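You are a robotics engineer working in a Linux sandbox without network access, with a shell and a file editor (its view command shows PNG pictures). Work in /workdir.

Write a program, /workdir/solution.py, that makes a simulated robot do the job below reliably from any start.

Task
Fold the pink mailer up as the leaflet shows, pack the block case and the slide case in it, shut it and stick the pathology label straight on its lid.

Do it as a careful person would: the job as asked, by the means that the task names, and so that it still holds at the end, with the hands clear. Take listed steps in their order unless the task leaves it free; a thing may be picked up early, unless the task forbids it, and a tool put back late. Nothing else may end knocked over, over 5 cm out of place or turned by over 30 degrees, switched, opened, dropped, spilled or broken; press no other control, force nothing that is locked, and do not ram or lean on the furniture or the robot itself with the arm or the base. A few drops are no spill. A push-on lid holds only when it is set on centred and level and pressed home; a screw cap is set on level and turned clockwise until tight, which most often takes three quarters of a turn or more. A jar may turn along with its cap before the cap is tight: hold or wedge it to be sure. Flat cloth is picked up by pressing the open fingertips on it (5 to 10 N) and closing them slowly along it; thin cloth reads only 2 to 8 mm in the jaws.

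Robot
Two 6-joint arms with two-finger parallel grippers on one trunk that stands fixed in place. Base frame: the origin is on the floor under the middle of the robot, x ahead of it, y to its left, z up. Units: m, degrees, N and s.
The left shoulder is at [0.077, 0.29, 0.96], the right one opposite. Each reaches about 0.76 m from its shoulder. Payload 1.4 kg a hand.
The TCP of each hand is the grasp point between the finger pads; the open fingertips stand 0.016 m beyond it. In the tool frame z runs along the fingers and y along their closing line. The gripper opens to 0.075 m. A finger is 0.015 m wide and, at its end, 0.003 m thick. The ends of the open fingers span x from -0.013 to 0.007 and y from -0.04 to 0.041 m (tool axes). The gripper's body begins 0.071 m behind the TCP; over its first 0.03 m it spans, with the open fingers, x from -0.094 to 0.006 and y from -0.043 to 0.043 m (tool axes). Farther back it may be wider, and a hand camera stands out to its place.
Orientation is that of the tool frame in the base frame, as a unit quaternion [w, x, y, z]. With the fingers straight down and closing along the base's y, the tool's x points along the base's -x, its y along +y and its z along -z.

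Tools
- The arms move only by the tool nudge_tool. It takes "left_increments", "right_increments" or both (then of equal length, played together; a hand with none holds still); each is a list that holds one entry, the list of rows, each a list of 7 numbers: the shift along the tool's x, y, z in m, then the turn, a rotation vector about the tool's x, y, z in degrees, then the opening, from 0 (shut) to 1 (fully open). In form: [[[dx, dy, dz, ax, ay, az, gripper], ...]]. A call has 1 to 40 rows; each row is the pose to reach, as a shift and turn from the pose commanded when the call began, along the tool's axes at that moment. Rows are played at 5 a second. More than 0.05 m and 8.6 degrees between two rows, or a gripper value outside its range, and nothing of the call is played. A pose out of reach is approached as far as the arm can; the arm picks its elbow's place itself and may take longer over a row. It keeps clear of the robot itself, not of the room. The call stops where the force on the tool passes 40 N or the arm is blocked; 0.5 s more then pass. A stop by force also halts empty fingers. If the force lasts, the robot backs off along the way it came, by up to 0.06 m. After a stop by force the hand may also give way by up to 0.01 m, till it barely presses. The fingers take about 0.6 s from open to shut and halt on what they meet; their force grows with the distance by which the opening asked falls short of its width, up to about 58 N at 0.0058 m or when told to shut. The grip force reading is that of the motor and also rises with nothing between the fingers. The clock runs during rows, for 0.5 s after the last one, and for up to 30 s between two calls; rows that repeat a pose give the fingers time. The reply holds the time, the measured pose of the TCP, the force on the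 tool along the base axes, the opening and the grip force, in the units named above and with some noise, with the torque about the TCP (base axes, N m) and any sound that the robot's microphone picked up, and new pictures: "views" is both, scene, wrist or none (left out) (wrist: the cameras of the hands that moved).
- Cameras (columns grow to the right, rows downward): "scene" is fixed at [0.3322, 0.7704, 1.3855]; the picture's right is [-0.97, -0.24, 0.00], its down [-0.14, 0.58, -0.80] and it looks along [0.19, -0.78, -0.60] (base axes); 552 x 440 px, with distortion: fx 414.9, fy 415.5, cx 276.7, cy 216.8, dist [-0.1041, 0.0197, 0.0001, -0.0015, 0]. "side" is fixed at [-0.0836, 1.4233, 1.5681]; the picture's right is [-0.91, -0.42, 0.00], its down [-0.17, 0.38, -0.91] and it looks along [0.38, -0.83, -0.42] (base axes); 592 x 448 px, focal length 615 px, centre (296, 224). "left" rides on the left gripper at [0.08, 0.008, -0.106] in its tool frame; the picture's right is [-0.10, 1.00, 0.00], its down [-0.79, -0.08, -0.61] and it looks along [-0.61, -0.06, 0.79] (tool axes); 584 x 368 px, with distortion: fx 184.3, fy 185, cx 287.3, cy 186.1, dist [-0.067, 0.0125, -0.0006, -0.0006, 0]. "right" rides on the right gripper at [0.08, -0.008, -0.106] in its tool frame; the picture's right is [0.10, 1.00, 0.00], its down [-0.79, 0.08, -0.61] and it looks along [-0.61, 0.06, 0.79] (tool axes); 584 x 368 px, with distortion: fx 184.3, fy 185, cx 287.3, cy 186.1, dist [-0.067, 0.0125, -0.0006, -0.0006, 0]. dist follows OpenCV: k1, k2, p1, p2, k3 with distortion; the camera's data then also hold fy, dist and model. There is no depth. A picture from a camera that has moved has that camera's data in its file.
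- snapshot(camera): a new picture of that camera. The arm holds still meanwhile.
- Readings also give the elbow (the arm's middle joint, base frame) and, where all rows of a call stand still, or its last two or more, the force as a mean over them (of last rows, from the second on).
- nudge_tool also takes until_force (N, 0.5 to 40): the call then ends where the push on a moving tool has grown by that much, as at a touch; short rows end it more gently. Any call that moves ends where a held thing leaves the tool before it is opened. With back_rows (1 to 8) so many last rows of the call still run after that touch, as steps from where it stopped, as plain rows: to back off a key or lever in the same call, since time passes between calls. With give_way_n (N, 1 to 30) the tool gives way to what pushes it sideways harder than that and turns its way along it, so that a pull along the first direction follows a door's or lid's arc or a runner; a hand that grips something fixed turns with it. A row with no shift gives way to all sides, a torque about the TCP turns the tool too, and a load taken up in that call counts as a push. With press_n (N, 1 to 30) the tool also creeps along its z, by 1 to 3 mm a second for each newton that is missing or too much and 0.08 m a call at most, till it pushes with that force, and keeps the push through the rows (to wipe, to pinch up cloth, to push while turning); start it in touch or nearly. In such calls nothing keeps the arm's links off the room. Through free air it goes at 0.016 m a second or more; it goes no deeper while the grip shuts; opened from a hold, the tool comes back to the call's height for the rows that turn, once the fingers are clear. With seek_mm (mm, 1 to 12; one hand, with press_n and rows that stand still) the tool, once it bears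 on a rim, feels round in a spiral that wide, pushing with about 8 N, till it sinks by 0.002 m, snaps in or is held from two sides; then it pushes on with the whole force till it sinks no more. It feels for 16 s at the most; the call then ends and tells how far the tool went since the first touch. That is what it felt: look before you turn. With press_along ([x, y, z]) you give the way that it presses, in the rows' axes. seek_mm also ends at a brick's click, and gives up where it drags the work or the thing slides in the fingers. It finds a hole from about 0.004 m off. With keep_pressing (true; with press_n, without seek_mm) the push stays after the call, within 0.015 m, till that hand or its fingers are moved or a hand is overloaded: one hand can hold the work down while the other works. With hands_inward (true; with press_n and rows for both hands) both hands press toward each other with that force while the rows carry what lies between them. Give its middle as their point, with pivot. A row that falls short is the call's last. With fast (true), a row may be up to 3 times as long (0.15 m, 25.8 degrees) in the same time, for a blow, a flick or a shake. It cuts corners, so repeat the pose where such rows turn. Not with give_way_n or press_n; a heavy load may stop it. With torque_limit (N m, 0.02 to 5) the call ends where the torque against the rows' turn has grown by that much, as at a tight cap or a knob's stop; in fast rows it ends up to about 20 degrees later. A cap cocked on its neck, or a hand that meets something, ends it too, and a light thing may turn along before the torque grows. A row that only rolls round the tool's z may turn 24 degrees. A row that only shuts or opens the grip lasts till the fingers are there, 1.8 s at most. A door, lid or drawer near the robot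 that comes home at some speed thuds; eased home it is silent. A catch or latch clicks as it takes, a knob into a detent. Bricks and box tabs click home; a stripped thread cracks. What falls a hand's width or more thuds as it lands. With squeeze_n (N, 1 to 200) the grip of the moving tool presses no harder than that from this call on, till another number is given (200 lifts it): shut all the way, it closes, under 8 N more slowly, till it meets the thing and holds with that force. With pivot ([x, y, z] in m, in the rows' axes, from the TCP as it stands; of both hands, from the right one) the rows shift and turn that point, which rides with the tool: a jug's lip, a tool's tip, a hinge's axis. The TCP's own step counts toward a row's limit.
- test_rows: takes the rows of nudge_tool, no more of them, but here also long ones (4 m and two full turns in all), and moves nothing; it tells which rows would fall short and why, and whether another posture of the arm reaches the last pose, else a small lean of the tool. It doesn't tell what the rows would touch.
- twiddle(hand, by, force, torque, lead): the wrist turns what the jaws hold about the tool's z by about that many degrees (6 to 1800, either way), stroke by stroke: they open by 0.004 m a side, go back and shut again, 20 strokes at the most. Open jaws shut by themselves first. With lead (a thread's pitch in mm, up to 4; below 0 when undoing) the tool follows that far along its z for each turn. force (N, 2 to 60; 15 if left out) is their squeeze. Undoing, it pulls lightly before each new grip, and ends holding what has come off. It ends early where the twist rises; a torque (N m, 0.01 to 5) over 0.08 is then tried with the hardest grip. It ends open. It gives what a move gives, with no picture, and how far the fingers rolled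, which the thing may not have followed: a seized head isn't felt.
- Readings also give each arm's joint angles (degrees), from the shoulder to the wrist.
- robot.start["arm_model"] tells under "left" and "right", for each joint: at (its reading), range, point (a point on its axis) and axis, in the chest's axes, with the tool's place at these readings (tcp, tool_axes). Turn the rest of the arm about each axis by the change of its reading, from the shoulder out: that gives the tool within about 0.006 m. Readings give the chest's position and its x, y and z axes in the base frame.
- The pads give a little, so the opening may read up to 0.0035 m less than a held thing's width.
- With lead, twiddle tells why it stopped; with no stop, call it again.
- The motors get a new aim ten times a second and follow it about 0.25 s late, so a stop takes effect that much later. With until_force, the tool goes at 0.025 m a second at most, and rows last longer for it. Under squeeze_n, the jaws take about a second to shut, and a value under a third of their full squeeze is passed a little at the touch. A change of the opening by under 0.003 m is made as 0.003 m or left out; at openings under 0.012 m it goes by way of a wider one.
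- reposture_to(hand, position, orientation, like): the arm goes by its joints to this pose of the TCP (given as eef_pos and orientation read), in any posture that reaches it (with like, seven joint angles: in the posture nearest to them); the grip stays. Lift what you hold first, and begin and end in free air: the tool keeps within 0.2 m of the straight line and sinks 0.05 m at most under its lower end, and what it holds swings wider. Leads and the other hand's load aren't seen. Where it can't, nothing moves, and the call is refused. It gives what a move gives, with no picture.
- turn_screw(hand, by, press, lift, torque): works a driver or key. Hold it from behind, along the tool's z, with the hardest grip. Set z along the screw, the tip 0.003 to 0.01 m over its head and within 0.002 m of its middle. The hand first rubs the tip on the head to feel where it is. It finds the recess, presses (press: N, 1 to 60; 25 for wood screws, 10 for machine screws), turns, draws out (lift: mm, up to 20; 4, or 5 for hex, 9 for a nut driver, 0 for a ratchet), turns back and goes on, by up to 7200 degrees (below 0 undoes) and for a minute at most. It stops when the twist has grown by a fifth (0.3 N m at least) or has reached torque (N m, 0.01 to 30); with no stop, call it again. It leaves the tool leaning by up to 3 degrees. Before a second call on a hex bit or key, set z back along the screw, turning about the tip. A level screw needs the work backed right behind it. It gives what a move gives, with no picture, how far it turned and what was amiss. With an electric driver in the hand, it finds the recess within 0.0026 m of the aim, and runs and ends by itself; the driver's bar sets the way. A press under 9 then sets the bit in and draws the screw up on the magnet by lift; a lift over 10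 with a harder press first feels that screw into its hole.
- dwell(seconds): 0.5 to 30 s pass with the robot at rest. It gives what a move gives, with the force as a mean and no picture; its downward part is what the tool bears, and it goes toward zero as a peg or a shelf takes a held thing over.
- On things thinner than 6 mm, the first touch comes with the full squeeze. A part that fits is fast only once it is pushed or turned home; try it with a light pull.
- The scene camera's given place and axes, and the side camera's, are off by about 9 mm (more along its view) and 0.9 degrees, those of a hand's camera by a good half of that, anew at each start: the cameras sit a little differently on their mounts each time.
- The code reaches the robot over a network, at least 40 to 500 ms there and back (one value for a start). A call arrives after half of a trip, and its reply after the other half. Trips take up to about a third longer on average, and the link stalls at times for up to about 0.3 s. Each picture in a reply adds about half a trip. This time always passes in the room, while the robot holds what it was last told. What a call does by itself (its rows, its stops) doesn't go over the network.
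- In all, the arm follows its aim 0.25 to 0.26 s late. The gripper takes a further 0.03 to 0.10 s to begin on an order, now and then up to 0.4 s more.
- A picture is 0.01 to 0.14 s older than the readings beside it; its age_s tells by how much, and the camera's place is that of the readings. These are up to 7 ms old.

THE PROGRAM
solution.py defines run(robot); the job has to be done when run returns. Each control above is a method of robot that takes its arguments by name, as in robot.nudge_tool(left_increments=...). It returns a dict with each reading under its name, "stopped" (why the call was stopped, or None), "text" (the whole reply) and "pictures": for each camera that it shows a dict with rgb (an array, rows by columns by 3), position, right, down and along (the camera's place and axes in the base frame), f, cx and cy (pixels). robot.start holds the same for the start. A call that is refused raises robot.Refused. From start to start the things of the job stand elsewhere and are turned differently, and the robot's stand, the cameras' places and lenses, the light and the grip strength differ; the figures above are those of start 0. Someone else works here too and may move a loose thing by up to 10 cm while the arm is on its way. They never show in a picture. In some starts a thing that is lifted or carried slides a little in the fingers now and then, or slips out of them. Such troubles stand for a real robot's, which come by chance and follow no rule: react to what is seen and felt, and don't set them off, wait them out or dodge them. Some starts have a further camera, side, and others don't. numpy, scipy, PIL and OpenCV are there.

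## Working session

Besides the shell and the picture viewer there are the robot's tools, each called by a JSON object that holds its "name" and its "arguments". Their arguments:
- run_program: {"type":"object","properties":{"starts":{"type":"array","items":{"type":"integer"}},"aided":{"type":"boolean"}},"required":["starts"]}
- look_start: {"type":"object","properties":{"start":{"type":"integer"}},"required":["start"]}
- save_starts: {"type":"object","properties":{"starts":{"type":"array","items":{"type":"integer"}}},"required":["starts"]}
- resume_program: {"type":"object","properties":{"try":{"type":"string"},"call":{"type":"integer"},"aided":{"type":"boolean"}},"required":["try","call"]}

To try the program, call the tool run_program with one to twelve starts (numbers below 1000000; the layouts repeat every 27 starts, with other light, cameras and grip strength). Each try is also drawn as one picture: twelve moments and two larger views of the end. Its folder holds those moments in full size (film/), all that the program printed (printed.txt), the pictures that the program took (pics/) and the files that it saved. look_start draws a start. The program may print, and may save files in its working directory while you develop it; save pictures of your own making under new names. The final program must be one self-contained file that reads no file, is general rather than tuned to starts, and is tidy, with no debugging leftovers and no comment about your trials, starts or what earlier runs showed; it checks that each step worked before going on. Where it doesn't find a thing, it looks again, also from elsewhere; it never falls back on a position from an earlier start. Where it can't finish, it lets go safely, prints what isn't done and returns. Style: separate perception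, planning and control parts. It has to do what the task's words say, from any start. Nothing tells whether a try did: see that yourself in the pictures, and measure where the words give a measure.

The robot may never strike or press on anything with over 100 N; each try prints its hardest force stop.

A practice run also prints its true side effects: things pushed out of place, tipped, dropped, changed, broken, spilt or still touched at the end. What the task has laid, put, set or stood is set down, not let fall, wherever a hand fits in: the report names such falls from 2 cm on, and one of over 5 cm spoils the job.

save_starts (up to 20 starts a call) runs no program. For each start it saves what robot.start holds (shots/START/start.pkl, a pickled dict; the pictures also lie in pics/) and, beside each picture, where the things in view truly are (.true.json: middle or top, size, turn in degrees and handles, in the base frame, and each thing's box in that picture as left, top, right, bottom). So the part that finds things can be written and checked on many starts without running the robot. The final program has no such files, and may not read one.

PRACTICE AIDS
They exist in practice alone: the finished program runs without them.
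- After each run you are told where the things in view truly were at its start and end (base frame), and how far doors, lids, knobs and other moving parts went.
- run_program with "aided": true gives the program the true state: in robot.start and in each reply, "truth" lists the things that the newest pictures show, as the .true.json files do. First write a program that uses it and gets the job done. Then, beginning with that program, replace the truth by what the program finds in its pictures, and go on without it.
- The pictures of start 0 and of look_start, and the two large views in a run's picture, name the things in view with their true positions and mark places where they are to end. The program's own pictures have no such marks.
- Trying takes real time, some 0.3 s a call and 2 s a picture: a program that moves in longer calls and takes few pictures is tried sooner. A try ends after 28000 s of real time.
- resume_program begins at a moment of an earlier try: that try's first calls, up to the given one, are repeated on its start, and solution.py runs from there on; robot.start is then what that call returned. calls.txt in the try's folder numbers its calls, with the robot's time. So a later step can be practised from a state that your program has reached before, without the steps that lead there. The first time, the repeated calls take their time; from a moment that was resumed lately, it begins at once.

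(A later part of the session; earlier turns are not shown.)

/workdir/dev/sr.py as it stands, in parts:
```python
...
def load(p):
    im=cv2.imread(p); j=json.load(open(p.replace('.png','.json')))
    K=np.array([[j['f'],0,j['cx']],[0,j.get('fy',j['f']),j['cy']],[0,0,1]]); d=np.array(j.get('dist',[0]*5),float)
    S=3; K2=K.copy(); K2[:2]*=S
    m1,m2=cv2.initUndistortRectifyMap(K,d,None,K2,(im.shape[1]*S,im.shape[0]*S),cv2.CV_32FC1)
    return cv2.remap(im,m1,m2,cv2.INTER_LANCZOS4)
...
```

```bash
cd /workdir && cat src/c_ctl.py src/e_plan.py
```

```text
# ----------------------------------------------------------------------------------------------
# Control
# ----------------------------------------------------------------------------------------------

# A place on a path: the tool's true pose, the gap of the jaws, the force that the tips are to
# exert, and the mm per row or the number of rows in which to get there. None keeps what was.
Way = namedtuple('Way', 'tool gap force step rows', defaults=(None, None, None, 20.0, None))
NO_FORCE = np.zeros(3)


def read_tool(reply, hand):
    w, x, y, z = reply[f'{hand}_orientation']
    return pose(Rotation.from_quat([x, y, z, w]).as_matrix(), np.multiply(reply[f'{hand}_eef_pos'], 1000))


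class Arm:
    """One arm's readings, its last orders and what is known of its errors."""

    def __init__(self, hand, reply):
        self.hand = hand
        self.offsets = np.zeros(6)
        self.read(reply)
        self.restart(read_tool(reply, hand))
        self.gap = self.width

    def read(self, reply):
        self.joints = solve(self.hand, read_tool(reply, self.hand))
        self.width = reply[f'{self.hand}_grip_width'] * 1000

    def restart(self, command):
        self.command, self.goal, self.force, self.lead = command, self.tool, NO_FORCE, np.zeros(6)

    @property
    def tool(self):
        return forward(self.hand, self.joints + self.offsets)

    def expand(self, ways):
        """One (tool, gap, force) for each row."""
        rows, (tool, gap, force) = [], (self.goal, self.gap, self.force)
        for way in ways:
            end = [old if new is None else new for old, new in zip((tool, gap, force), way)]
            distance, angle = apart(tool, end[0])
            count = way.rows or max(1, int(np.ceil(max(distance / way.step, angle / 7))))
            for share in np.arange(1, count + 1) / count:
                rows.append((blend(tool, end[0], share), gap + (end[1] - gap) * share,
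                             force + (end[2] - force) * share))
            tool, gap, force = end
        return rows

    def commands(self, rows):
        """The poses to order so that the soft, sticking joints follow the rows."""
        if self.force.any():
            joints, lead = solve(self.hand, self.goal) - self.offsets, self.lead
        else:
            joints = self.joints
            lead = np.clip(solve(self.hand, self.command) - joints, -JOINT_PLAY, JOINT_PLAY)
        commands = []
        for tool, gap, force in rows:
            if joint_room(self.hand, tool) < -6:
                raise Failure(f'a pose is out of the {self.hand} arm\'s reach')
            true = solve(self.hand, tool)
            lead = np.clip(lead + 10 * (true - self.offsets - joints), -JOINT_PLAY, JOINT_PLAY)
            joints = true - self.offsets
            aim = joints + lead
            if force.any():
                aim = aim + np.degrees(tip_jacobian(self.hand, true).T @ force / JOINT_STIFFNESS)
            commands.append((forward(self.hand, np.clip(aim, *(JOINT_RANGE + (0.5, -0.5)).T)), gap))
        (self.goal, self.gap, self.force), self.lead = rows[-1], lead
        return commands


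class Arms(dict):
    """Moves both arms along paths."""

    def __init__(self, robot):
        super().__init__({hand: Arm(hand, robot.start) for hand in HANDS})
        self.robot = robot
        self.heard = ''

    def take(self, reply):
        for arm in self.values():
            arm.read(reply)
        self.heard += reply['text']
        return reply

    def move(self, hold=1, options=None, **paths):
        plans = {hand: self[hand].expand(ways) for hand, ways in paths.items()}
        count = max(map(len, plans.values())) + hold
        plans = {hand: self[hand].commands(rows + rows[-1:] * (count - len(rows)))
                 for hand, rows in plans.items()}
        rows = {hand: [] for hand in plans}
        last = {hand: self[hand].command for hand in plans}
        for index in range(count):
            steps = [apart(last[hand], plans[hand][index][0]) for hand in plans]
            parts = int(max(max(distance / 48, angle / 8.4) for distance, angle in steps)) + 1
            for hand in plans:
                tool, gap = plans[hand][index]
                rows[hand] += [(blend(last[hand], tool, (part + 1) / parts), gap) for part in range(parts)]
                last[hand] = tool
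        for first in range(0, len(rows[hand]), 40):
            self.play({hand: rows[hand][first:first + 40] for hand in rows}, options or {})

    def play(self, rows, options):
        increments = {}
        for hand, poses in rows.items():
            start = inverse(self[hand].command)
            increments[f'{hand}_increments'] = [[
                [*map(float, to_twist(start @ tool) / (1000, 1000, 1000, 1, 1, 1)),
                 float(np.clip(gap / STROKE, 0, 1))] for tool, gap in poses]]
            self[hand].command = poses[-1][0]
        reply = self.take(self.robot.nudge_tool(**increments, **options))
        if reply['stopped'] or 'out of reach' in reply['text']:
            raise Failure(f'a move was cut short: {reply["stopped"] or "out of reach"}')

    def settle(self, *hands, within=1.0):
        """Repeat the goal until the readings agree with it."""
        for _ in range(3):
            off = [hand for hand in hands if
                   np.linalg.norm(apply(self[hand].tool, TIP) - apply(self[hand].goal, TIP)) > within]
            if not off:
                break
            self.move(**{hand: [Way()] for hand in off})

    def wait(self, seconds):
        self.take(self.robot.dwell(seconds=seconds))


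# ----------------------------------------------------------------------------------------------
# Planning
# ----------------------------------------------------------------------------------------------

UPRIGHT = np.array([[0, -1, 0], [-1, 0, 0], [0, 0, -1.0]])
PARK = {hand: pose(DOWN, (310, -340 * SIDES[hand], 930)) for hand in HANDS}
LIFT_TILT = 15
LIFT_GAP = 38.0


def aim(back=0.0, right=0.0, spin=0.0):
    """A tool rotation in the mailer's frame: fingers down and closing along x, then spun about
    the vertical, then pointed toward the lid and toward the right by so many degrees."""
    return turn(Y, -right) @ turn(X, back) @ turn(Z, spin) @ UPRIGHT


def reaching(rotation, point, with_point=TIP):
    """The tool's pose that brings a point of the tool to a point in space."""
    return pose(rotation, point - rotation @ with_point)


def backed_off(tool, distance):
    return shifted(tool, -distance * tool[:3, 2])


def pad_corner(rotation, facing, gap):
    """The lowest corner of the pad that faces a given way, in the tool frame."""
    x = np.clip(1.5 - 40 * rotation[2, 0], -4, 7)
    return np.array([x, -np.sign(rotation[:, 1] @ facing) * gap / 2, TIP[2]])


def pinch_grasp(x, y, heading, flip):
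    """A grasp on the card in the flat blank: the tips at (x, y), the fingers pointing along
    heading (degrees from x); flip chooses on which face the tool's y stands."""
    along, normal = np.array([cos(heading), sin(heading), 0]), flip * Z
    return reaching(np.array([np.cross(normal, along), normal, along]).T, (x, y, HALF_CARD))


class Planner:
    """Judges poses and finds ways through free air."""

    def __init__(self, arms):
        self.arms = arms
        self.obstacles = []

    def clearance(self, hand, tool, gap, mailer, other=None, skip=(), fingers=True):
        """The least room around a hand, in mm; joint limits count a mm for a degree."""
        room = joint_room(hand, tool)
        if room < -20:
            return room
        cloud = apply(tool, hand_cloud(gap) if fingers else BODY_CLOUD)
        rooms = [2 * room, cloud[:, 2].min() - mailer.place[2, 3], mailer.distance(cloud, skip),
                 np.maximum(cloud[:, 0] - 160, cloud[:, 2] - 960).min()]
        for place, half_size in self.obstacles:
            rooms.append((abs(apply(inverse(place), cloud)) - half_size).max(1).min())
        other_tool, other_gap = other or (self.arms[OTHER[hand]].goal, self.arms[OTHER[hand]].gap)
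        if apart(tool, other_tool)[0] < 420:
            tree = cKDTree(apply(other_tool, hand_cloud(other_gap)))
            rooms.append(min(tree.query(cloud, distance_upper_bound=60)[0].min(), 60) - 8)
        rooms.append(arms_apart({hand: tool, OTHER[hand]: other_tool}) + 10)
        return min(rooms)

    def joint_line(self, hand, start, end):
        first, last = solve(hand, start), solve(hand, end)
        count = int(max(apart(start, end)[0] / 35, abs(last - first).max() / 6.5)) + 1
        return [forward(hand, first + (last - first) * (step + 1) / count) for step in range(count)]

    def route(self, hand, goal, gap, mailer):
        """Ways from where the hand is to a goal, around whatever stands between."""
        arm = self.arms[hand]
        if joint_room(hand, goal) < -6:
            raise Failure(f'a place is out of the {hand} arm\'s reach')
        wide = max(gap, arm.gap)

        def raised(tool, rise):
            for back in (0, 30, 60, 100):
                above = shifted(tool, rise * Z + back * unit((shoulder(hand) - tool[:3, 3]) * (1, 1, 0)))
                if joint_room(hand, above) > 0:
                    return [above]
            return []

        detours = [[]] + [raised(arm.goal, first) + middle + raised(goal, second)
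                          for middle in ([], [PARK[hand]])
                          for first, second in ((40, 40), (0, 90), (90, 0), (90, 90), (160, 160))]
        enough = min(14, *(self.clearance(hand, tool, wide, mailer) - 1 for tool in (arm.goal, goal)))
        best = (-np.inf, None)
        for detour in detours:
            stops = [arm.goal, *detour, goal]
            tools = [tool for a, b in zip(stops, stops[1:]) for tool in self.joint_line(hand, a, b)]
            room = min(self.clearance(hand, tool, wide, mailer) for tool in tools)
            if room > best[0]:
                best = (room, tools)
            if room >= enough:
                break
        if best[0] < min(enough, 2):
            raise Failure(f'no free way for the {hand} hand')
        return [Way(tool, gap, NO_FORCE, rows=1) for tool in best[1]]
```

```bash
cd /workdir && cat src/f_job.py src/h.py dev/m1.py mk dev/fake.py dev/film.py
```

```text
# ----------------------------------------------------------------------------------------------
# The job
# ----------------------------------------------------------------------------------------------


class Job:
    def __init__(self, robot):
        self.arms = Arms(robot)
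        self.planner = Planner(self.arms)
        self.mailer = None

    def look(self):
        self.mailer = self.arms.robot.mailer()

    def turned(self, rotation):
        return self.mailer.place[:3, :3] @ rotation

    def travel(self, hand, goal, gap):
        self.arms.move(**{hand: self.planner.route(hand, goal, gap, self.mailer)})

    def park(self, hand):
        self.travel(hand, PARK[hand], self.arms[hand].gap)

    def best(self, hand, plans, gap=0.0, fingers=False):
        """Of several lists of (tool, mailer), the first that has room enough, else the roomiest."""
        best = (-np.inf, None)
        for key, plan in plans:
            room = min(self.planner.clearance(hand, tool, gap, mailer, fingers=fingers) for tool, mailer in plan)
            if room > best[0]:
                best = (room, key)
            if room > 14:
                break
        print('   best', hand, best)
        if best[0] < 0:
            raise Failure(f'no room for the {hand} hand')
        return best[1]

    def press(self, hand, x, y, force=7.0, leans=(10, 20, 30, 40), inward=25):
        """Hold the mailer down with the shut fingers."""
        point = apply(self.mailer.place, (x, y, CARD))

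        def tool(lean):
            return reaching(self.turned(aim(lean, -SIDES[hand] * inward)), point)

        lean = self.best(hand, [(lean, [(tool(lean), self.mailer)]) for lean in leans])
        self.travel(hand, shifted(tool(lean), 25 * Z), 0.0)
        self.arms.move(**{hand: [Way(tool(lean), step=7), Way(force=-force * Z, rows=2)]})

    def unpress(self, hand):
        self.arms.move(**{hand: [Way(force=NO_FORCE, rows=2), Way(shifted(self.arms[hand].goal, 30 * Z))]})

    def lift(self, hand, name, edge, rotation):
        """Catch a flat flap's edge with a finger's pad, from the table."""
        outward = self.turned(PANELS[name].outward)
        corner = pad_corner(rotation, -outward, LIFT_GAP)
        start = self.mailer.point(name, *edge, 0)

        def pad(out, up):
            return reaching(rotation, start + out * outward + up * Z, corner)

        self.travel(hand, pad(7, 25), LIFT_GAP)
        self.arms.move(**{hand: [Way(pad(7, 6), step=8), Way(pad(6, -5), step=3)]})
        table = apply(self.arms[hand].tool, corner)[2] - start[2]
        show(self, 'touch %.1f' % table, hand)
        self.arms.move(**{hand: [Way(pad(2, table + 0.7), rows=2), Way(pad(-14, table + 1.5), step=3)]})
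        show(self, 'edge', hand)
        return pad, table

    def overfold_flat(self, hand, name, edge, rotation, angle, seconds, report=False):
        length = (np.r_[edge, 0] - PANELS[name].hinge) @ PANELS[name].outward
        pad, table = self.lift(hand, name, edge, rotation)

        def arc(radius, angle, out=0.0, up=0.0):
            return pad(radius * cos(angle) + HALF_CARD * sin(angle) - length + out,
                       table + HALF_CARD + radius * sin(angle) - HALF_CARD * cos(angle) + up)

        self.arms.move(**{hand: [Way(arc(length, a, -15, 3), step=3) for a in range(5, 46, 8)]})
        show(self, 'lifted', hand)
        radius = length - 14
        self.arms.move(**{hand: [Way(arc(radius - 6, a), step=4) for a in (55, 65, 75)]})
        show(self, 'slid', hand)
        for a in (90, 120, angle):
            self.arms.move(**{hand: [Way(arc(radius, b), step=6) for b in (a - 15, a)]})
            show(self, 'fold %d' % a, hand)
        self.arms.wait(seconds)
        show(self, 'held', hand)
        self.arms.move(**{hand: [Way(arc(radius, a), step=8) for a in (130, 110, 85)]
                          + [Way(shifted(arc(radius, 85), 50 * Z))]})
        show(self, 'released', hand)

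    def front_wall(self):
        self.press('left', -62, 30)
        self.overfold_flat('right', 'front', (45, -114.5), self.turned(aim(LIFT_TILT, 0, 90)), 150, 8)


# ---------------- development harness ----------------
import pickle, os, copy
np.set_printoptions(precision=1, suppress=True, linewidth=170)
TRUTH_NAME={n:'pink mailer '+{'front':'front wall','back':'back wall','tuck':'tuck flap'}.get(n,n.replace('outer','outer wall').replace('inner','inner wall').replace(' top',' wall top').replace(' wing',' lid wing')) for n in CREASES}
SHORT={n:{'front':'F','back':'B','lid':'Lid','tuck':'Tk'}.get(n,''.join(w[0] for w in n.split()).upper()) for n in CREASES}
OFF20={'left':[-0.26,0.24,0.19,-0.66,-0.73,-3.51],'right':[-0.32,0.16,0.36,-0.32,-0.59,-1.27]}
class Spy:
    def __init__(s,robot,n=0):
        s.r=robot; s.start=robot.start; s.Refused=robot.Refused; s.n=n; s.truth={}; s.angles=dict.fromkeys(CREASES,0.); s.fresh=set(); s.time=0; s.note(robot.start); s.pics=[]
    def note(s,r):
        s.time=r.get('time',s.time)
        if 'left_ft_force' in r: s.last=r
        if r.get('truth'):
            s.fresh=set()
            for t in r['truth']: s.truth[t['name']]=t
            for n in CREASES:
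                for t in r['truth']:
                    if t['name']==TRUTH_NAME[n]: s.angles[n]=t['now']; s.fresh.add(n)
    def __getattr__(s,name):
        f=getattr(s.r,name)
        def call(**k):
            r=f(**k); s.n+=1; s.note(r)
            if name!='test_rows':
                for l in r['text'].split('\n'):
                    if l and name!='snapshot' and not l.startswith(('left_','right_','chest','time','left joints','right joints','truth')): print('   >>',s.n,l[:160])
            return r
        return call
    def mailer(s):
        t=s.truth['pink mailer']; B=flat_pose(t['centre'][0]*1e3,t['centre'][1]*1e3,t['yaw'],740)
        return Mailer(B,s.angles)
    def text(s):
        t=s.truth.get('pink mailer')
        if not t: return ''
        return 'M(%.0f %.0f %.0f|%g t%g) '%(*np.multiply(t['centre'],1e3)-(0,0,740),t['yaw'],t['tilt'])+' '.join('%s=%.0f%s'%(SHORT[n],a,'' if n in s.fresh else '?') for n,a in s.angles.items() if abs(a)>1.5)
def show(job,tag,*hands):
    s=job.arms.robot; Bi=inverse(job.mailer.place); f=lambda v:'['+' '.join('%.1f'%x for x in v)+']'; o=[]
    for h in hands:
        a=job.arms[h]; p=apply(Bi@a.tool,TIP)
        o.append('%s%s e%s F%s w%.1f'%(h[0].upper(),f(p),f(p-apply(Bi@a.goal,TIP)),f(Bi[:3,:3]@s.last[h+'_ft_force']),a.width))
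    print(s.n,'%.0fs'%s.time,tag,*o,s.text(),flush=True)
def plain(v): return {"__m":1,"place":v.place,"angles":v.angles} if isinstance(v,Mailer) else v
def unplain(v): return Mailer(v["place"],v["angles"]) if isinstance(v,dict) and "__m" in v else v
def checkpoint(job,name):
    s=job.arms.robot; own=lambda o:{k:plain(v) for k,v in o.__dict__.items() if k not in('arms','eyes','robot','planner')}
    pickle.dump(dict(n=s.n,arms={h:job.arms[h].__dict__ for h in HANDS},job=own(job),planner=own(job.planner),angles=s.angles,truth=s.truth,eyes=own(job.eyes) if hasattr(job,'eyes') else {}),open(f'ck_{name}.pkl','wb'))
    print(f'== checkpoint {name} call {s.n} {s.time:.0f}s',s.text(),flush=True)
def restore(job,path):
    d=pickle.load(open('/workdir/runs/'+path+'.pkl','rb')); s=job.arms.robot
    s.n=d['n']; s.angles=d['angles']; s.truth=d['truth']
    for o,k in((job,'job'),(job.planner,'planner'),(getattr(job,'eyes',None),'eyes')):
        if o is not None: o.__dict__.update({a:unplain(b) for a,b in d[k].items()})
    for h in HANDS:
        job.arms[h].__dict__.update(d['arms'][h])
        if 'FAKE' in globals(): FAKE.cmd[h]=job.arms[h].command; FAKE.nudge_tool(**{h+'_increments':[[[0]*6+[job.arms[h].gap/75]]]})
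    if 'FAKE' not in globals(): s.note(s.start)
def run(robot):
    job=Job(Spy(robot))
    for h in HANDS: job.arms[h].offsets=np.array(OFF20[h]); job.arms[h].goal=job.arms[h].tool
    job.look(); job.park('right'); job.park('left'); checkpoint(job,'start')
    job.front_wall(); checkpoint(job,'front')
#!/bin/bash
# ./mk main.py : builds solution.py from the modules, the harness and a main
cd /workdir; cat src/[a-g]_*.py src/h.py $1 > solution.py; python3 -m py_compile solution.py
# kinematic stand-in for the robot: runs solution.py offline to catch planning errors.  fake.py START [ckpt]
import sys,pickle,json,os,numpy as np
from scipy.spatial.transform import Rotation as R_
os.makedirs('/tmp/fake',exist_ok=True); os.chdir('/tmp/fake')
G={'__name__':'sol'}; exec(compile(open('/workdir/solution.py').read(),'solution.py','exec'),G)
class Fake:
    class Refused(Exception): pass
    def __init__(s,n):
        s.start=pickle.load(open(f'/workdir/shots/{n}/start.pkl','rb')); s.r={k:v for k,v in s.start.items() if k!='pictures'}
        s.start['truth']=json.load(open(f'/workdir/shots/{n}/pics/000_scene.true.json'))['things']; s.r['truth']=[]
        s.cmd={h:G['read_tool'](s.start,h) for h in('left','right')}; s.r['text']=''; s.r['stopped']=None
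    def nudge_tool(s,**k):
        for h in s.cmd:
            if h+'_increments' in k:
                rows=np.array(k[h+'_increments'][0]); assert len(rows)<=40
                s.cmd[h]=M=s.cmd[h]@G['from_twist'](rows[-1,:6]*[1e3,1e3,1e3,1,1,1]); x,y,z,w=R_.from_matrix(M[:3,:3]).as_quat()
                s.r[h+'_eef_pos']=M[:3,3]/1e3; s.r[h+'_orientation']=[w,x,y,z]; s.r[h+'_grip_width']=max(rows[-1,6]*.075,.002)
        s.r['time']+=len(rows)*.2+.7; return dict(s.r)
    def dwell(s,seconds): s.r['time']+=seconds; return dict(s.r)
    def snapshot(s,camera): return dict(text='',stopped=None,pictures={camera:s.start['pictures'].get(camera)})
f=Fake(int(sys.argv[1]))
if len(sys.argv)>2:
    import __main__; __main__.Arm=G['Arm']
G['FAKE']=f; G['run'](f)
import sys,glob,cv2,numpy as np,os
# film.py [run] pattern... : montage of the run's pictures
run=sorted(glob.glob('runs/*'))[-1]; a=sys.argv[1:]
if a and os.path.isdir('runs/'+a[0]): run='runs/'+a.pop(0)
fs=[f for p in (a or ['pics/*']) for f in sorted(glob.glob(f'{run}/{p}.png' if '/' in p else f'{run}/pics/{p}.png')) if not os.path.basename(f).startswith('000_')]
fs=fs[-12:] if len(fs)>12 else fs; ims=[]
for f in fs:
    im=cv2.imread(f)
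    if 'left' in f or 'right' in f: im=im[::-1,::-1].copy()
    im=(255*(im/255.)**.75).astype(np.uint8); s=min(584/im.shape[1],440/im.shape[0]); im=cv2.resize(im,None,fx=s,fy=s,interpolation=cv2.INTER_AREA)
    t=np.zeros((440,584,3),np.uint8); t[:im.shape[0],:im.shape[1]]=im; cv2.putText(t,os.path.basename(f)[:-4],(4,16),0,.55,(0,255,255),2); ims.append(t)
nc=3 if len(ims)>4 else 2
while len(ims)%nc: ims.append(ims[0]*0)
rows=[np.hstack(ims[i:i+nc]) for i in range(0,len(ims),nc)]; rows=[r[:np.nonzero(r.any((1,2)))[0].max()+1] for r in rows]
cv2.imwrite('v/a.png',np.vstack(rows)); print(run,len(fs))
```

View /workdir/v/leaflet.png

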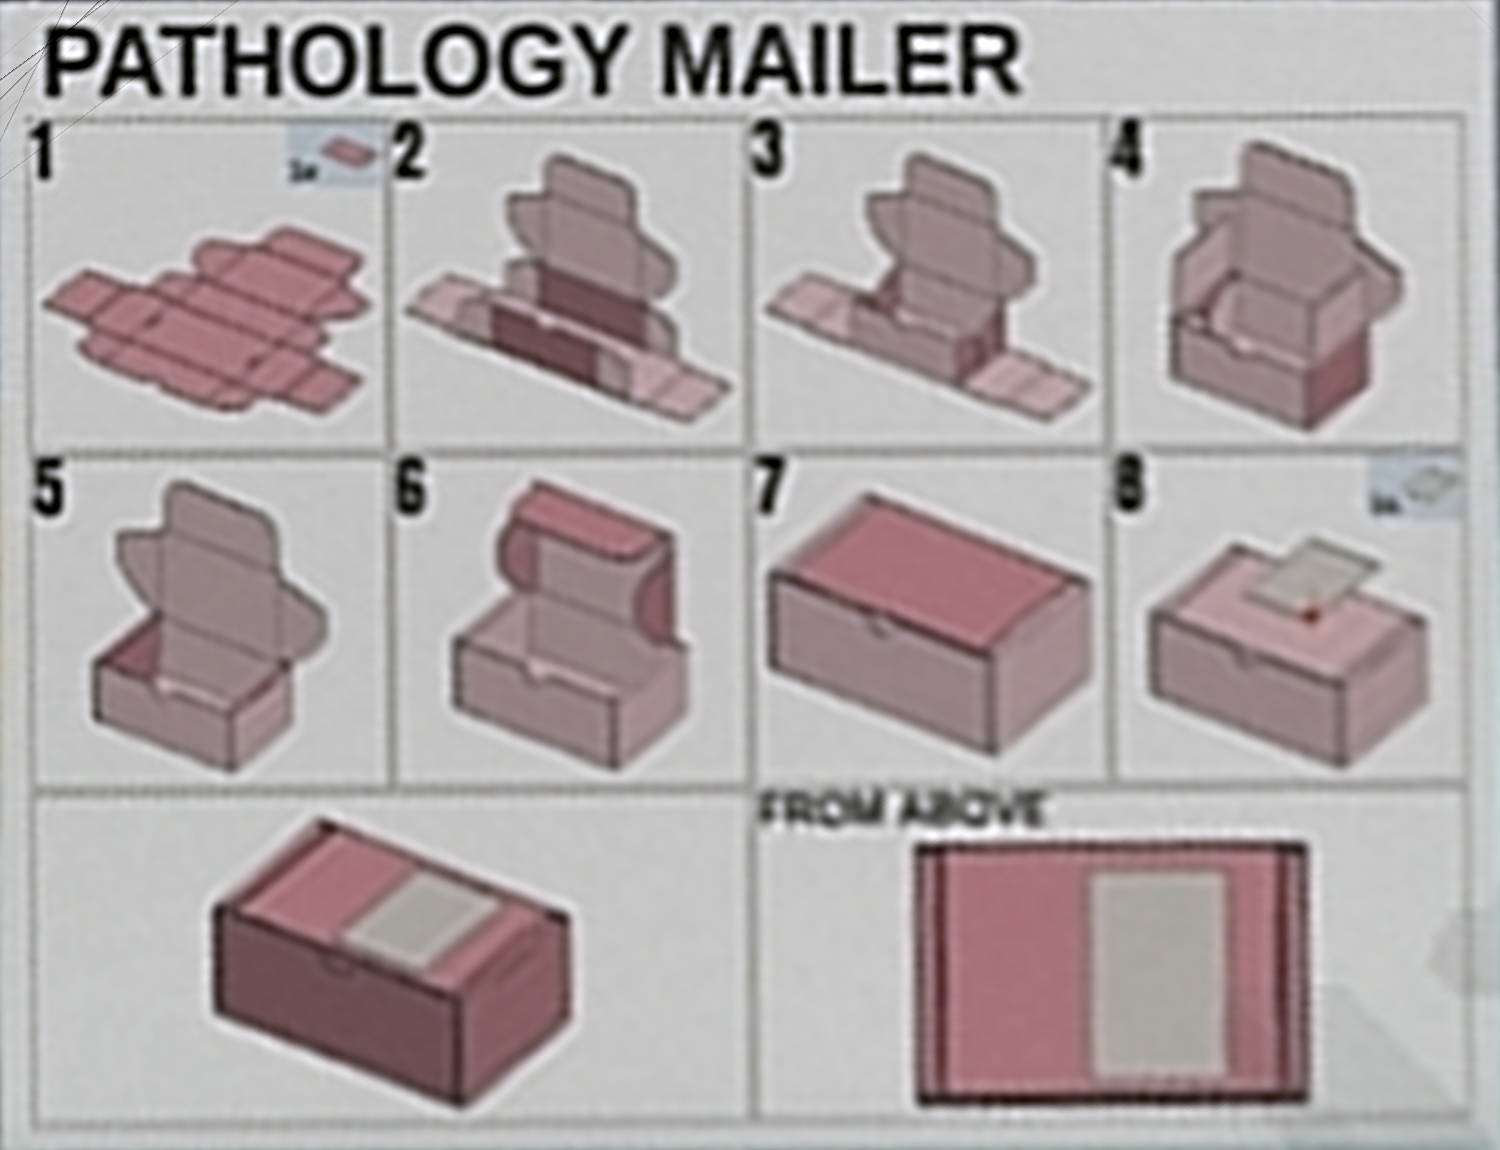

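```bash
cd /workdir && cat runs/017_start20/printed.txt | tail -30; ls runs/017_start20 runs/017_start20/film; cat dev/e6.py | head -80; tail -40 runs/012_start20/printed.txt
```

```text
== checkpoint start call 2 5s M(389 33 1|-87 t0) 
   best left (40, 10)
6 18s touch -6.3 R[47.5 -103.1 -1.5] e[2.5 -1.0 -1.4] F[-0.6 -0.5 1.1] w38.0 M(389 33 1|-87 t0) 
7 20s edge R[47.6 -100.9 -2.4] e[2.6 -18.7 -2.5] F[1.2 -5.8 3.9] w38.0 M(389 33 1|-87 t0) 
8 25s lifted R[45.3 -65.9 43.4] e[0.3 -2.2 -3.2] F[-0.2 -1.0 -0.7] w38.0 M(389 33 1|-87 t0) 
9 27s slid R[44.4 -46.4 40.2] e[-0.6 -0.7 -1.0] F[0.8 -1.2 0.1] w38.0 M(389 33 1|-87 t0) 
10 29s fold 90 R[45.9 -35.2 47.9] e[0.9 -0.6 -1.2] F[1.9 -1.4 0.1] w38.0 M(389 33 1|-87 t0) 
11 31s fold 120 R[45.6 -10.9 42.1] e[0.6 -1.0 -1.2] F[2.3 -1.5 0.2] w38.0 M(389 33 1|-87 t0) 
12 34s fold 150 R[45.3 7.3 26.2] e[0.3 -1.2 0.3] F[1.8 -2.2 0.7] w38.0 M(389 33 1|-87 t0) 
13 42s held R[45.2 8.5 26.0] e[0.2 -0.1 0.1] F[0.7 -0.6 0.2] w38.0 M(389 33 1|-87 t0) 
14 46s released R[46.2 -37.8 97.6] e[1.2 1.2 -1.1] F[0.1 0.3 -1.3] w38.0 M(389 33 1|-87 t0) 
== checkpoint front call 14 46s M(389 33 1|-87 t0) 
runs/017_start20:
calls.txt
ck_front.pkl
ck_start.pkl
film
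film.png
pics
printed.txt
solution.py

runs/017_start20/film:
00_0s.png
01_8s.png
02_8s.png
03_15s.png
04_20s.png
05_20s.png
06_27s.png
07_27s.png
08_34s.png
09_42s.png
10_42s.png
11_46s.png
def run(robot):
    m=Mot(robot,OFF20); B=m.B=T(Rz(-87),[.389,.033,.740])
    W=lambda x,y,z:(B@[x/1e3,y/1e3,z/1e3,1])[:3]
    m.go(left=[dict(M=T(DOWN,[.27,.42,.98]),g=0)],right=[dict(M=T(DOWN,[.27,-.42,.98]),g=.5)])
    RL=Rz(-45)@Ry(-25)@DOWN; RR=Rz(3)@Rx(15)@DOWN; tp=np.array([.002,-.0188,.016])
    P=lambda x,y,z:tip_pose(RR,W(x,y,z),tp)
    m.go(left=[tip_pose(RL,W(-20,0,80)),tip_pose(RL,W(-20,0,15))],right=[P(230,-25,80),P(230,-25,12)])
    m.go(left=[dict(M=tip_pose(RL,W(-20,0,2)),n=3),dict(F=[0,0,-12],n=2)],right=[dict(M=P(228,-25,-4),n=4)],tag='down',views='both')
    for x,z in((218,-4),(208,-4),(198,-3),(194,2),(194,8),(192,16),(190,26),(186,38)):
        m.go(right=[P(x,-25,z)],step=.004,tag=f'{x},{z}',views='wrist'); print('     pad',(np.linalg.inv(B)@np.r_[m.tip('right',tp),1])[:3]*1e3)
    m.snap('scene')
    m.go(right=[P(240,-25,30)],step=.01,tag='away',views='both')
    m.save()
3 down L tip[-53.1 -81.7 2.2] e[-3.1 -1.7 0.2] F[-0.7 -2.0 19.9] w0.0 R tip[115.7 -75.9 2.7] e[1.8 -3.9 -1.1] F[2.8 1.0 2.1] w37.5 M[0.389, 0.033, 0.742]/-87/t0
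     pad [133.8312 -75.9783  -2.0473]
4 124,-1 R tip[107.9 -73.0 3.1] e[2.0 -1.0 -0.8] F[1.5 -1.7 2.0] w37.5 M[0.389, 0.033, 0.742]/-87/t0
     pad [126.0579 -73.1351  -1.6429]
5 116,-1 R tip[107.2 -73.0 2.7] e[9.4 -1.0 -1.2] F[3.1 -2.1 1.4] w37.5 M[0.389, 0.033, 0.742]/-87/t0
     pad [125.5018 -73.0837  -1.6316]
6 112,0 R tip[107.0 -73.6 2.4] e[13.1 -1.6 -2.4] F[5.1 -0.8 1.1] w37.7 M[0.389, 0.033, 0.742]/-87/t0
     pad [125.3089 -73.8253  -1.6815]
7 112,3 R tip[106.0 -73.1 3.9] e[12.2 -1.1 -4.0] F[4.6 1.8 -1.5] w37.7 M[0.389, 0.033, 0.742]/-87/t0 RFE=0.7
     pad [124.3295 -73.1994  -0.2888]
8 112,6 R tip[106.3 -73.1 5.5] e[12.4 -1.1 -5.3] F[3.9 1.5 -1.5] w37.7 M[0.389, 0.033, 0.742]/-87/t0 RFE=2.7
     pad [124.6094 -73.2467   1.41  ]
9 112,9 R tip[106.3 -72.7 8.2] e[12.5 -0.7 -5.7] F[3.6 -0.4 -1.1] w37.7 M[0.389, 0.033, 0.742]/-87/t0 RFE=6.1
     pad [124.6729 -72.8829   4.0995]
10 111,13 R tip[105.2 -72.8 12.8] e[12.4 -0.8 -5.0] F[2.9 1.1 -1.2] w37.7 M[0.389, 0.033, 0.742]/-87/t0 RFE=12
     pad [123.5802 -72.9843   8.7577]
11 109,17 R tip[104.7 -73.2 17.2] e[13.9 -1.2 -4.7] F[3.2 1.6 -1.8] w37.7 M[0.389, 0.033, 0.742]/-87/t0 RFE=17.5
     pad [123.1081 -73.415   13.1643]
12 106,21 R tip[103.2 -72.8 20.6] e[15.3 -0.8 -5.3] F[4.1 0.6 -0.9] w37.7 M[0.389, 0.033, 0.742]/-87/t0 RFE=21.3
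     pad [121.5742 -72.9782  16.6413]
13 102,25 R tip[101.3 -72.8 24.0] e[17.5 -0.8 -5.8] F[4.3 1.2 -0.2] w37.7 M[0.389, 0.033, 0.742]/-87/t0 RFE=25.8
     pad [119.7153 -72.9251  20.278 ]
14 96,29 R tip[98.1 -73.1 29.1] e[20.3 -1.1 -4.8] F[4.2 0.6 0.7] w37.7 M[0.389, 0.033, 0.742]/-87/t0 RFE=33.3
     pad [116.587  -73.3428  25.471 ]
15 88,32 R tip[94.5 -73.7 32.8] e[24.7 -1.7 -4.0] F[5.9 0.2 4.4] w38.0 M[0.389, 0.033, 0.742]/-87/t0 RFE=40.5
     pad [113.0339 -73.9429  29.5122]
16 pinch R tip[91.2 -72.4 30.4] e[3.4 -0.4 -0.0] F[-0.7 2.8 -0.9] w0.0 M[0.389, 0.034, 0.742]/-87/t0 RFE=16.9
17 free L tip[-393.6 -100.5 221.6] e[-0.8 0.1 -2.4] F[1.5 -1.4 -1.1] w0.0 M[0.389, 0.034, 0.742]/-87/t0 RFE=16.9
```

View /workdir/shots/20/pics/000_scene.png

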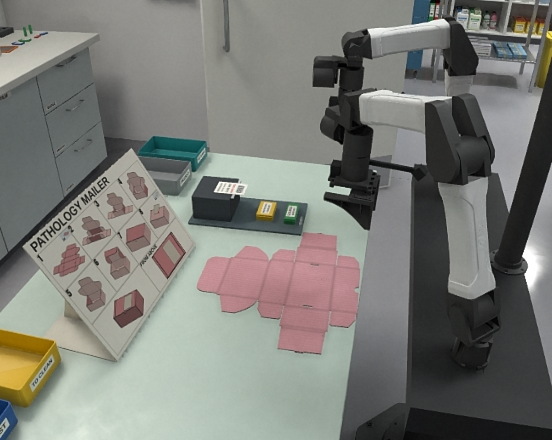

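```bash
cd /workdir && cat dev/lay.py; ls -la v | head -40; python3 -c "
import json
for t in json.load(open('shots/20/pics/000_scene.true.json'))['things']:
    if not t['name'].startswith('pink mailer '): print({k:v for k,v in t.items() if k!='box'})
"
```

```text
import sys; sys.path.insert(0,'dev')
exec(open('dev/base0.py').read()); exec(open('dev/flat0.py').read())
import json
ims=[]
for n in range(27):
    S=pickle.load(open(f'shots/{n}/start.pkl','rb'))
    xs=np.arange(.95,.1,-.003); ys=np.arange(.6,-.5,-.003); X,Y=np.meshgrid(xs,ys,indexing='ij'); P=np.c_[X.ravel(),Y.ravel(),X.ravel()*0+.74]
    out=np.zeros((len(P),3),np.uint8); done=np.zeros(len(P),bool)
    for c in('scene','side'):
        if c not in S['pictures']: continue
        p=S['pictures'][c]; C=camT(p); u=proj(p,C,P); H,W=p['rgb'].shape[:2]; Q=(P-C[:3,3])@C[:3,:3]
        ok=(u[:,0]>0)&(u[:,1]>0)&(u[:,0]<W-1)&(u[:,1]<H-1)&(np.hypot(Q[:,0],Q[:,1])<Q[:,2]*1.1)&~done
        out[ok]=p['rgb'][u[ok,1].round().astype(int),u[ok,0].round().astype(int)]; done|=ok
    im=out.reshape(*X.shape,3)[...,::-1].copy()
    px=lambda x,y:(int((.6-y)/.003),int((.95-x)/.003))
    for y in(.3,-.3):
        cv2.circle(im,px(.06,y),int(.5/.003),(0,255,255),1)
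    cv2.line(im,px(.95,0),px(.1,0),(255,0,0),1); cv2.line(im,px(.3,.6),px(.3,-.5),(255,0,0),1)
    cv2.putText(im,str(n),(4,22),0,.8,(0,0,255),2); ims.append(im)
ims+= [ims[0]*0]*3
cv2.imwrite('v/a.png',np.vstack([np.hstack(ims[i:i+5]) for i in range(0,30,5)]))
total 18064
drwxr-xr-x  2 agent agent    4096 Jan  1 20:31 .
drwxr-xr-x 10 agent agent    4096 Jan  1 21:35 ..
-rw-r--r--  1 agent agent 4316501 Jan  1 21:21 a.png
-rw-r--r--  1 agent agent 1257131 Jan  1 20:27 b.png
-rw-r--r--  1 agent agent 1549331 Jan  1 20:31 blank.png
-rw-r--r--  1 agent agent 1933419 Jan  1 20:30 leaflet.png
-rw-r--r--  1 agent agent 3135853 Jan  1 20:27 m0.png
-rw-r--r--  1 agent agent 3096772 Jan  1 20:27 m1.png
-rw-r--r--  1 agent agent 3186672 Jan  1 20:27 m2.png
{'name': 'pink mailer', 'centre': [0.389, 0.033, 0.741], 'size': [0.166, 0.103, 0.003], 'yaw': -87.0, 'tilt': 0, 'foot_top_z': [0.74, 0.743]}
{'name': 'block case', 'centre': [0.563, -0.236, 0.758], 'size': [0.072, 0.046, 0.02], 'yaw': -87.0, 'tilt': 0, 'foot_top_z': [0.748, 0.768]}
{'name': 'slide case', 'centre': [0.491, -0.24, 0.757], 'size': [0.084, 0.032, 0.018], 'yaw': -87.0, 'tilt': 0, 'foot_top_z': [0.748, 0.766]}
{'name': 'pathology label', 'centre': [0.664, -0.231, 0.823], 'size': [0.06, 0.085, 0.0], 'yaw': -87.0, 'tilt': 0, 'foot_top_z': [0.822, 0.824]}
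```

```bash
cd /workdir && python3 dev/lay.py && python3 -c "
import json
for n in range(27):
    T={}
    import glob
    for f in glob.glob(f'shots/{n}/pics/*.true.json'):
        for t in json.load(open(f))['things']: T[t['name']]=t
    g=lambda k:(' %.0f,%.0f/%.0f'%(T[k]['centre'][0]*1e3,T[k]['centre'][1]*1e3,T[k]['yaw']) if k in T else ' ?')
    print(n,g('pink mailer'),'|',g('slide case'),g('block case'),g('pathology label'))
"
```

```text
0  431,192/-110 |  477,-168/-102  547,-183/-102  646,-204/-102
1  478,57/-112 |  566,-217/-95  638,-224/-95  738,-233/-95
2  404,277/-104 |  398,-110/-90  470,-110/-90  571,-110/-90
3  431,208/-58 |  482,-129/-96  554,-137/-96  654,-148/-96
4  402,119/5 |  394,-226/-89  466,-225/-89  566,-223/-89
5  383,-9/-105 |  460,-299/-90  532,-299/-90  633,-298/-90
6  417,56/-106 |  505,-289/-93  577,-292/-93  677,-298/-93
7  344,199/-131 |  402,-134/-91  474,-135/-91  574,-137/-91
8  486,223/144 |  448,-160/-90  520,-160/-90  621,-160/-90
9  484,245/-58 |  565,-117/-98  637,-127/-98  736,-141/-98
10  475,-3/-89 |  522,-298/-86  593,-292/-86  694,-285/-86
11  439,167/-85 |  440,-180/-97  511,-188/-97  611,-200/-97
12  377,54/-109 |  485,-230/-97  556,-238/-97  656,-250/-97
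13  445,91/-153 |  470,-272/-93  542,-276/-93  643,-282/-93
14  414,156/-43 |  470,-248/-85  542,-242/-85  642,-232/-85
15  445,106/-87 |  495,-234/-94  567,-240/-94  667,-248/-94
16  475,225/-80 |  541,-115/-99  612,-126/-99  712,-142/-99
17  415,-28/53 |  468,-281/-88  540,-280/-88  641,-277/-88
18  447,179/-105 |  490,-153/-87  562,-149/-87  662,-143/-87
19  388,221/-87 |  394,-191/-86  466,-186/-86  566,-179/-86
20  389,33/-87 |  491,-240/-87  563,-236/-87  664,-231/-87
21  395,99/-76 |  456,-243/-86  528,-238/-86  628,-232/-86
22  371,142/-62 |  409,-235/-96  481,-243/-96  581,-254/-96
23  454,133/-138 |  455,-252/-86  527,-247/-86  627,-241/-86
24  487,240/-67 |  511,-121/-97  583,-130/-97  683,-141/-97
25  371,222/-115 |  456,-187/-86  528,-182/-86  628,-176/-86
26  478,182/-104 |  553,-179/-100  624,-191/-100  723,-209/-100
```

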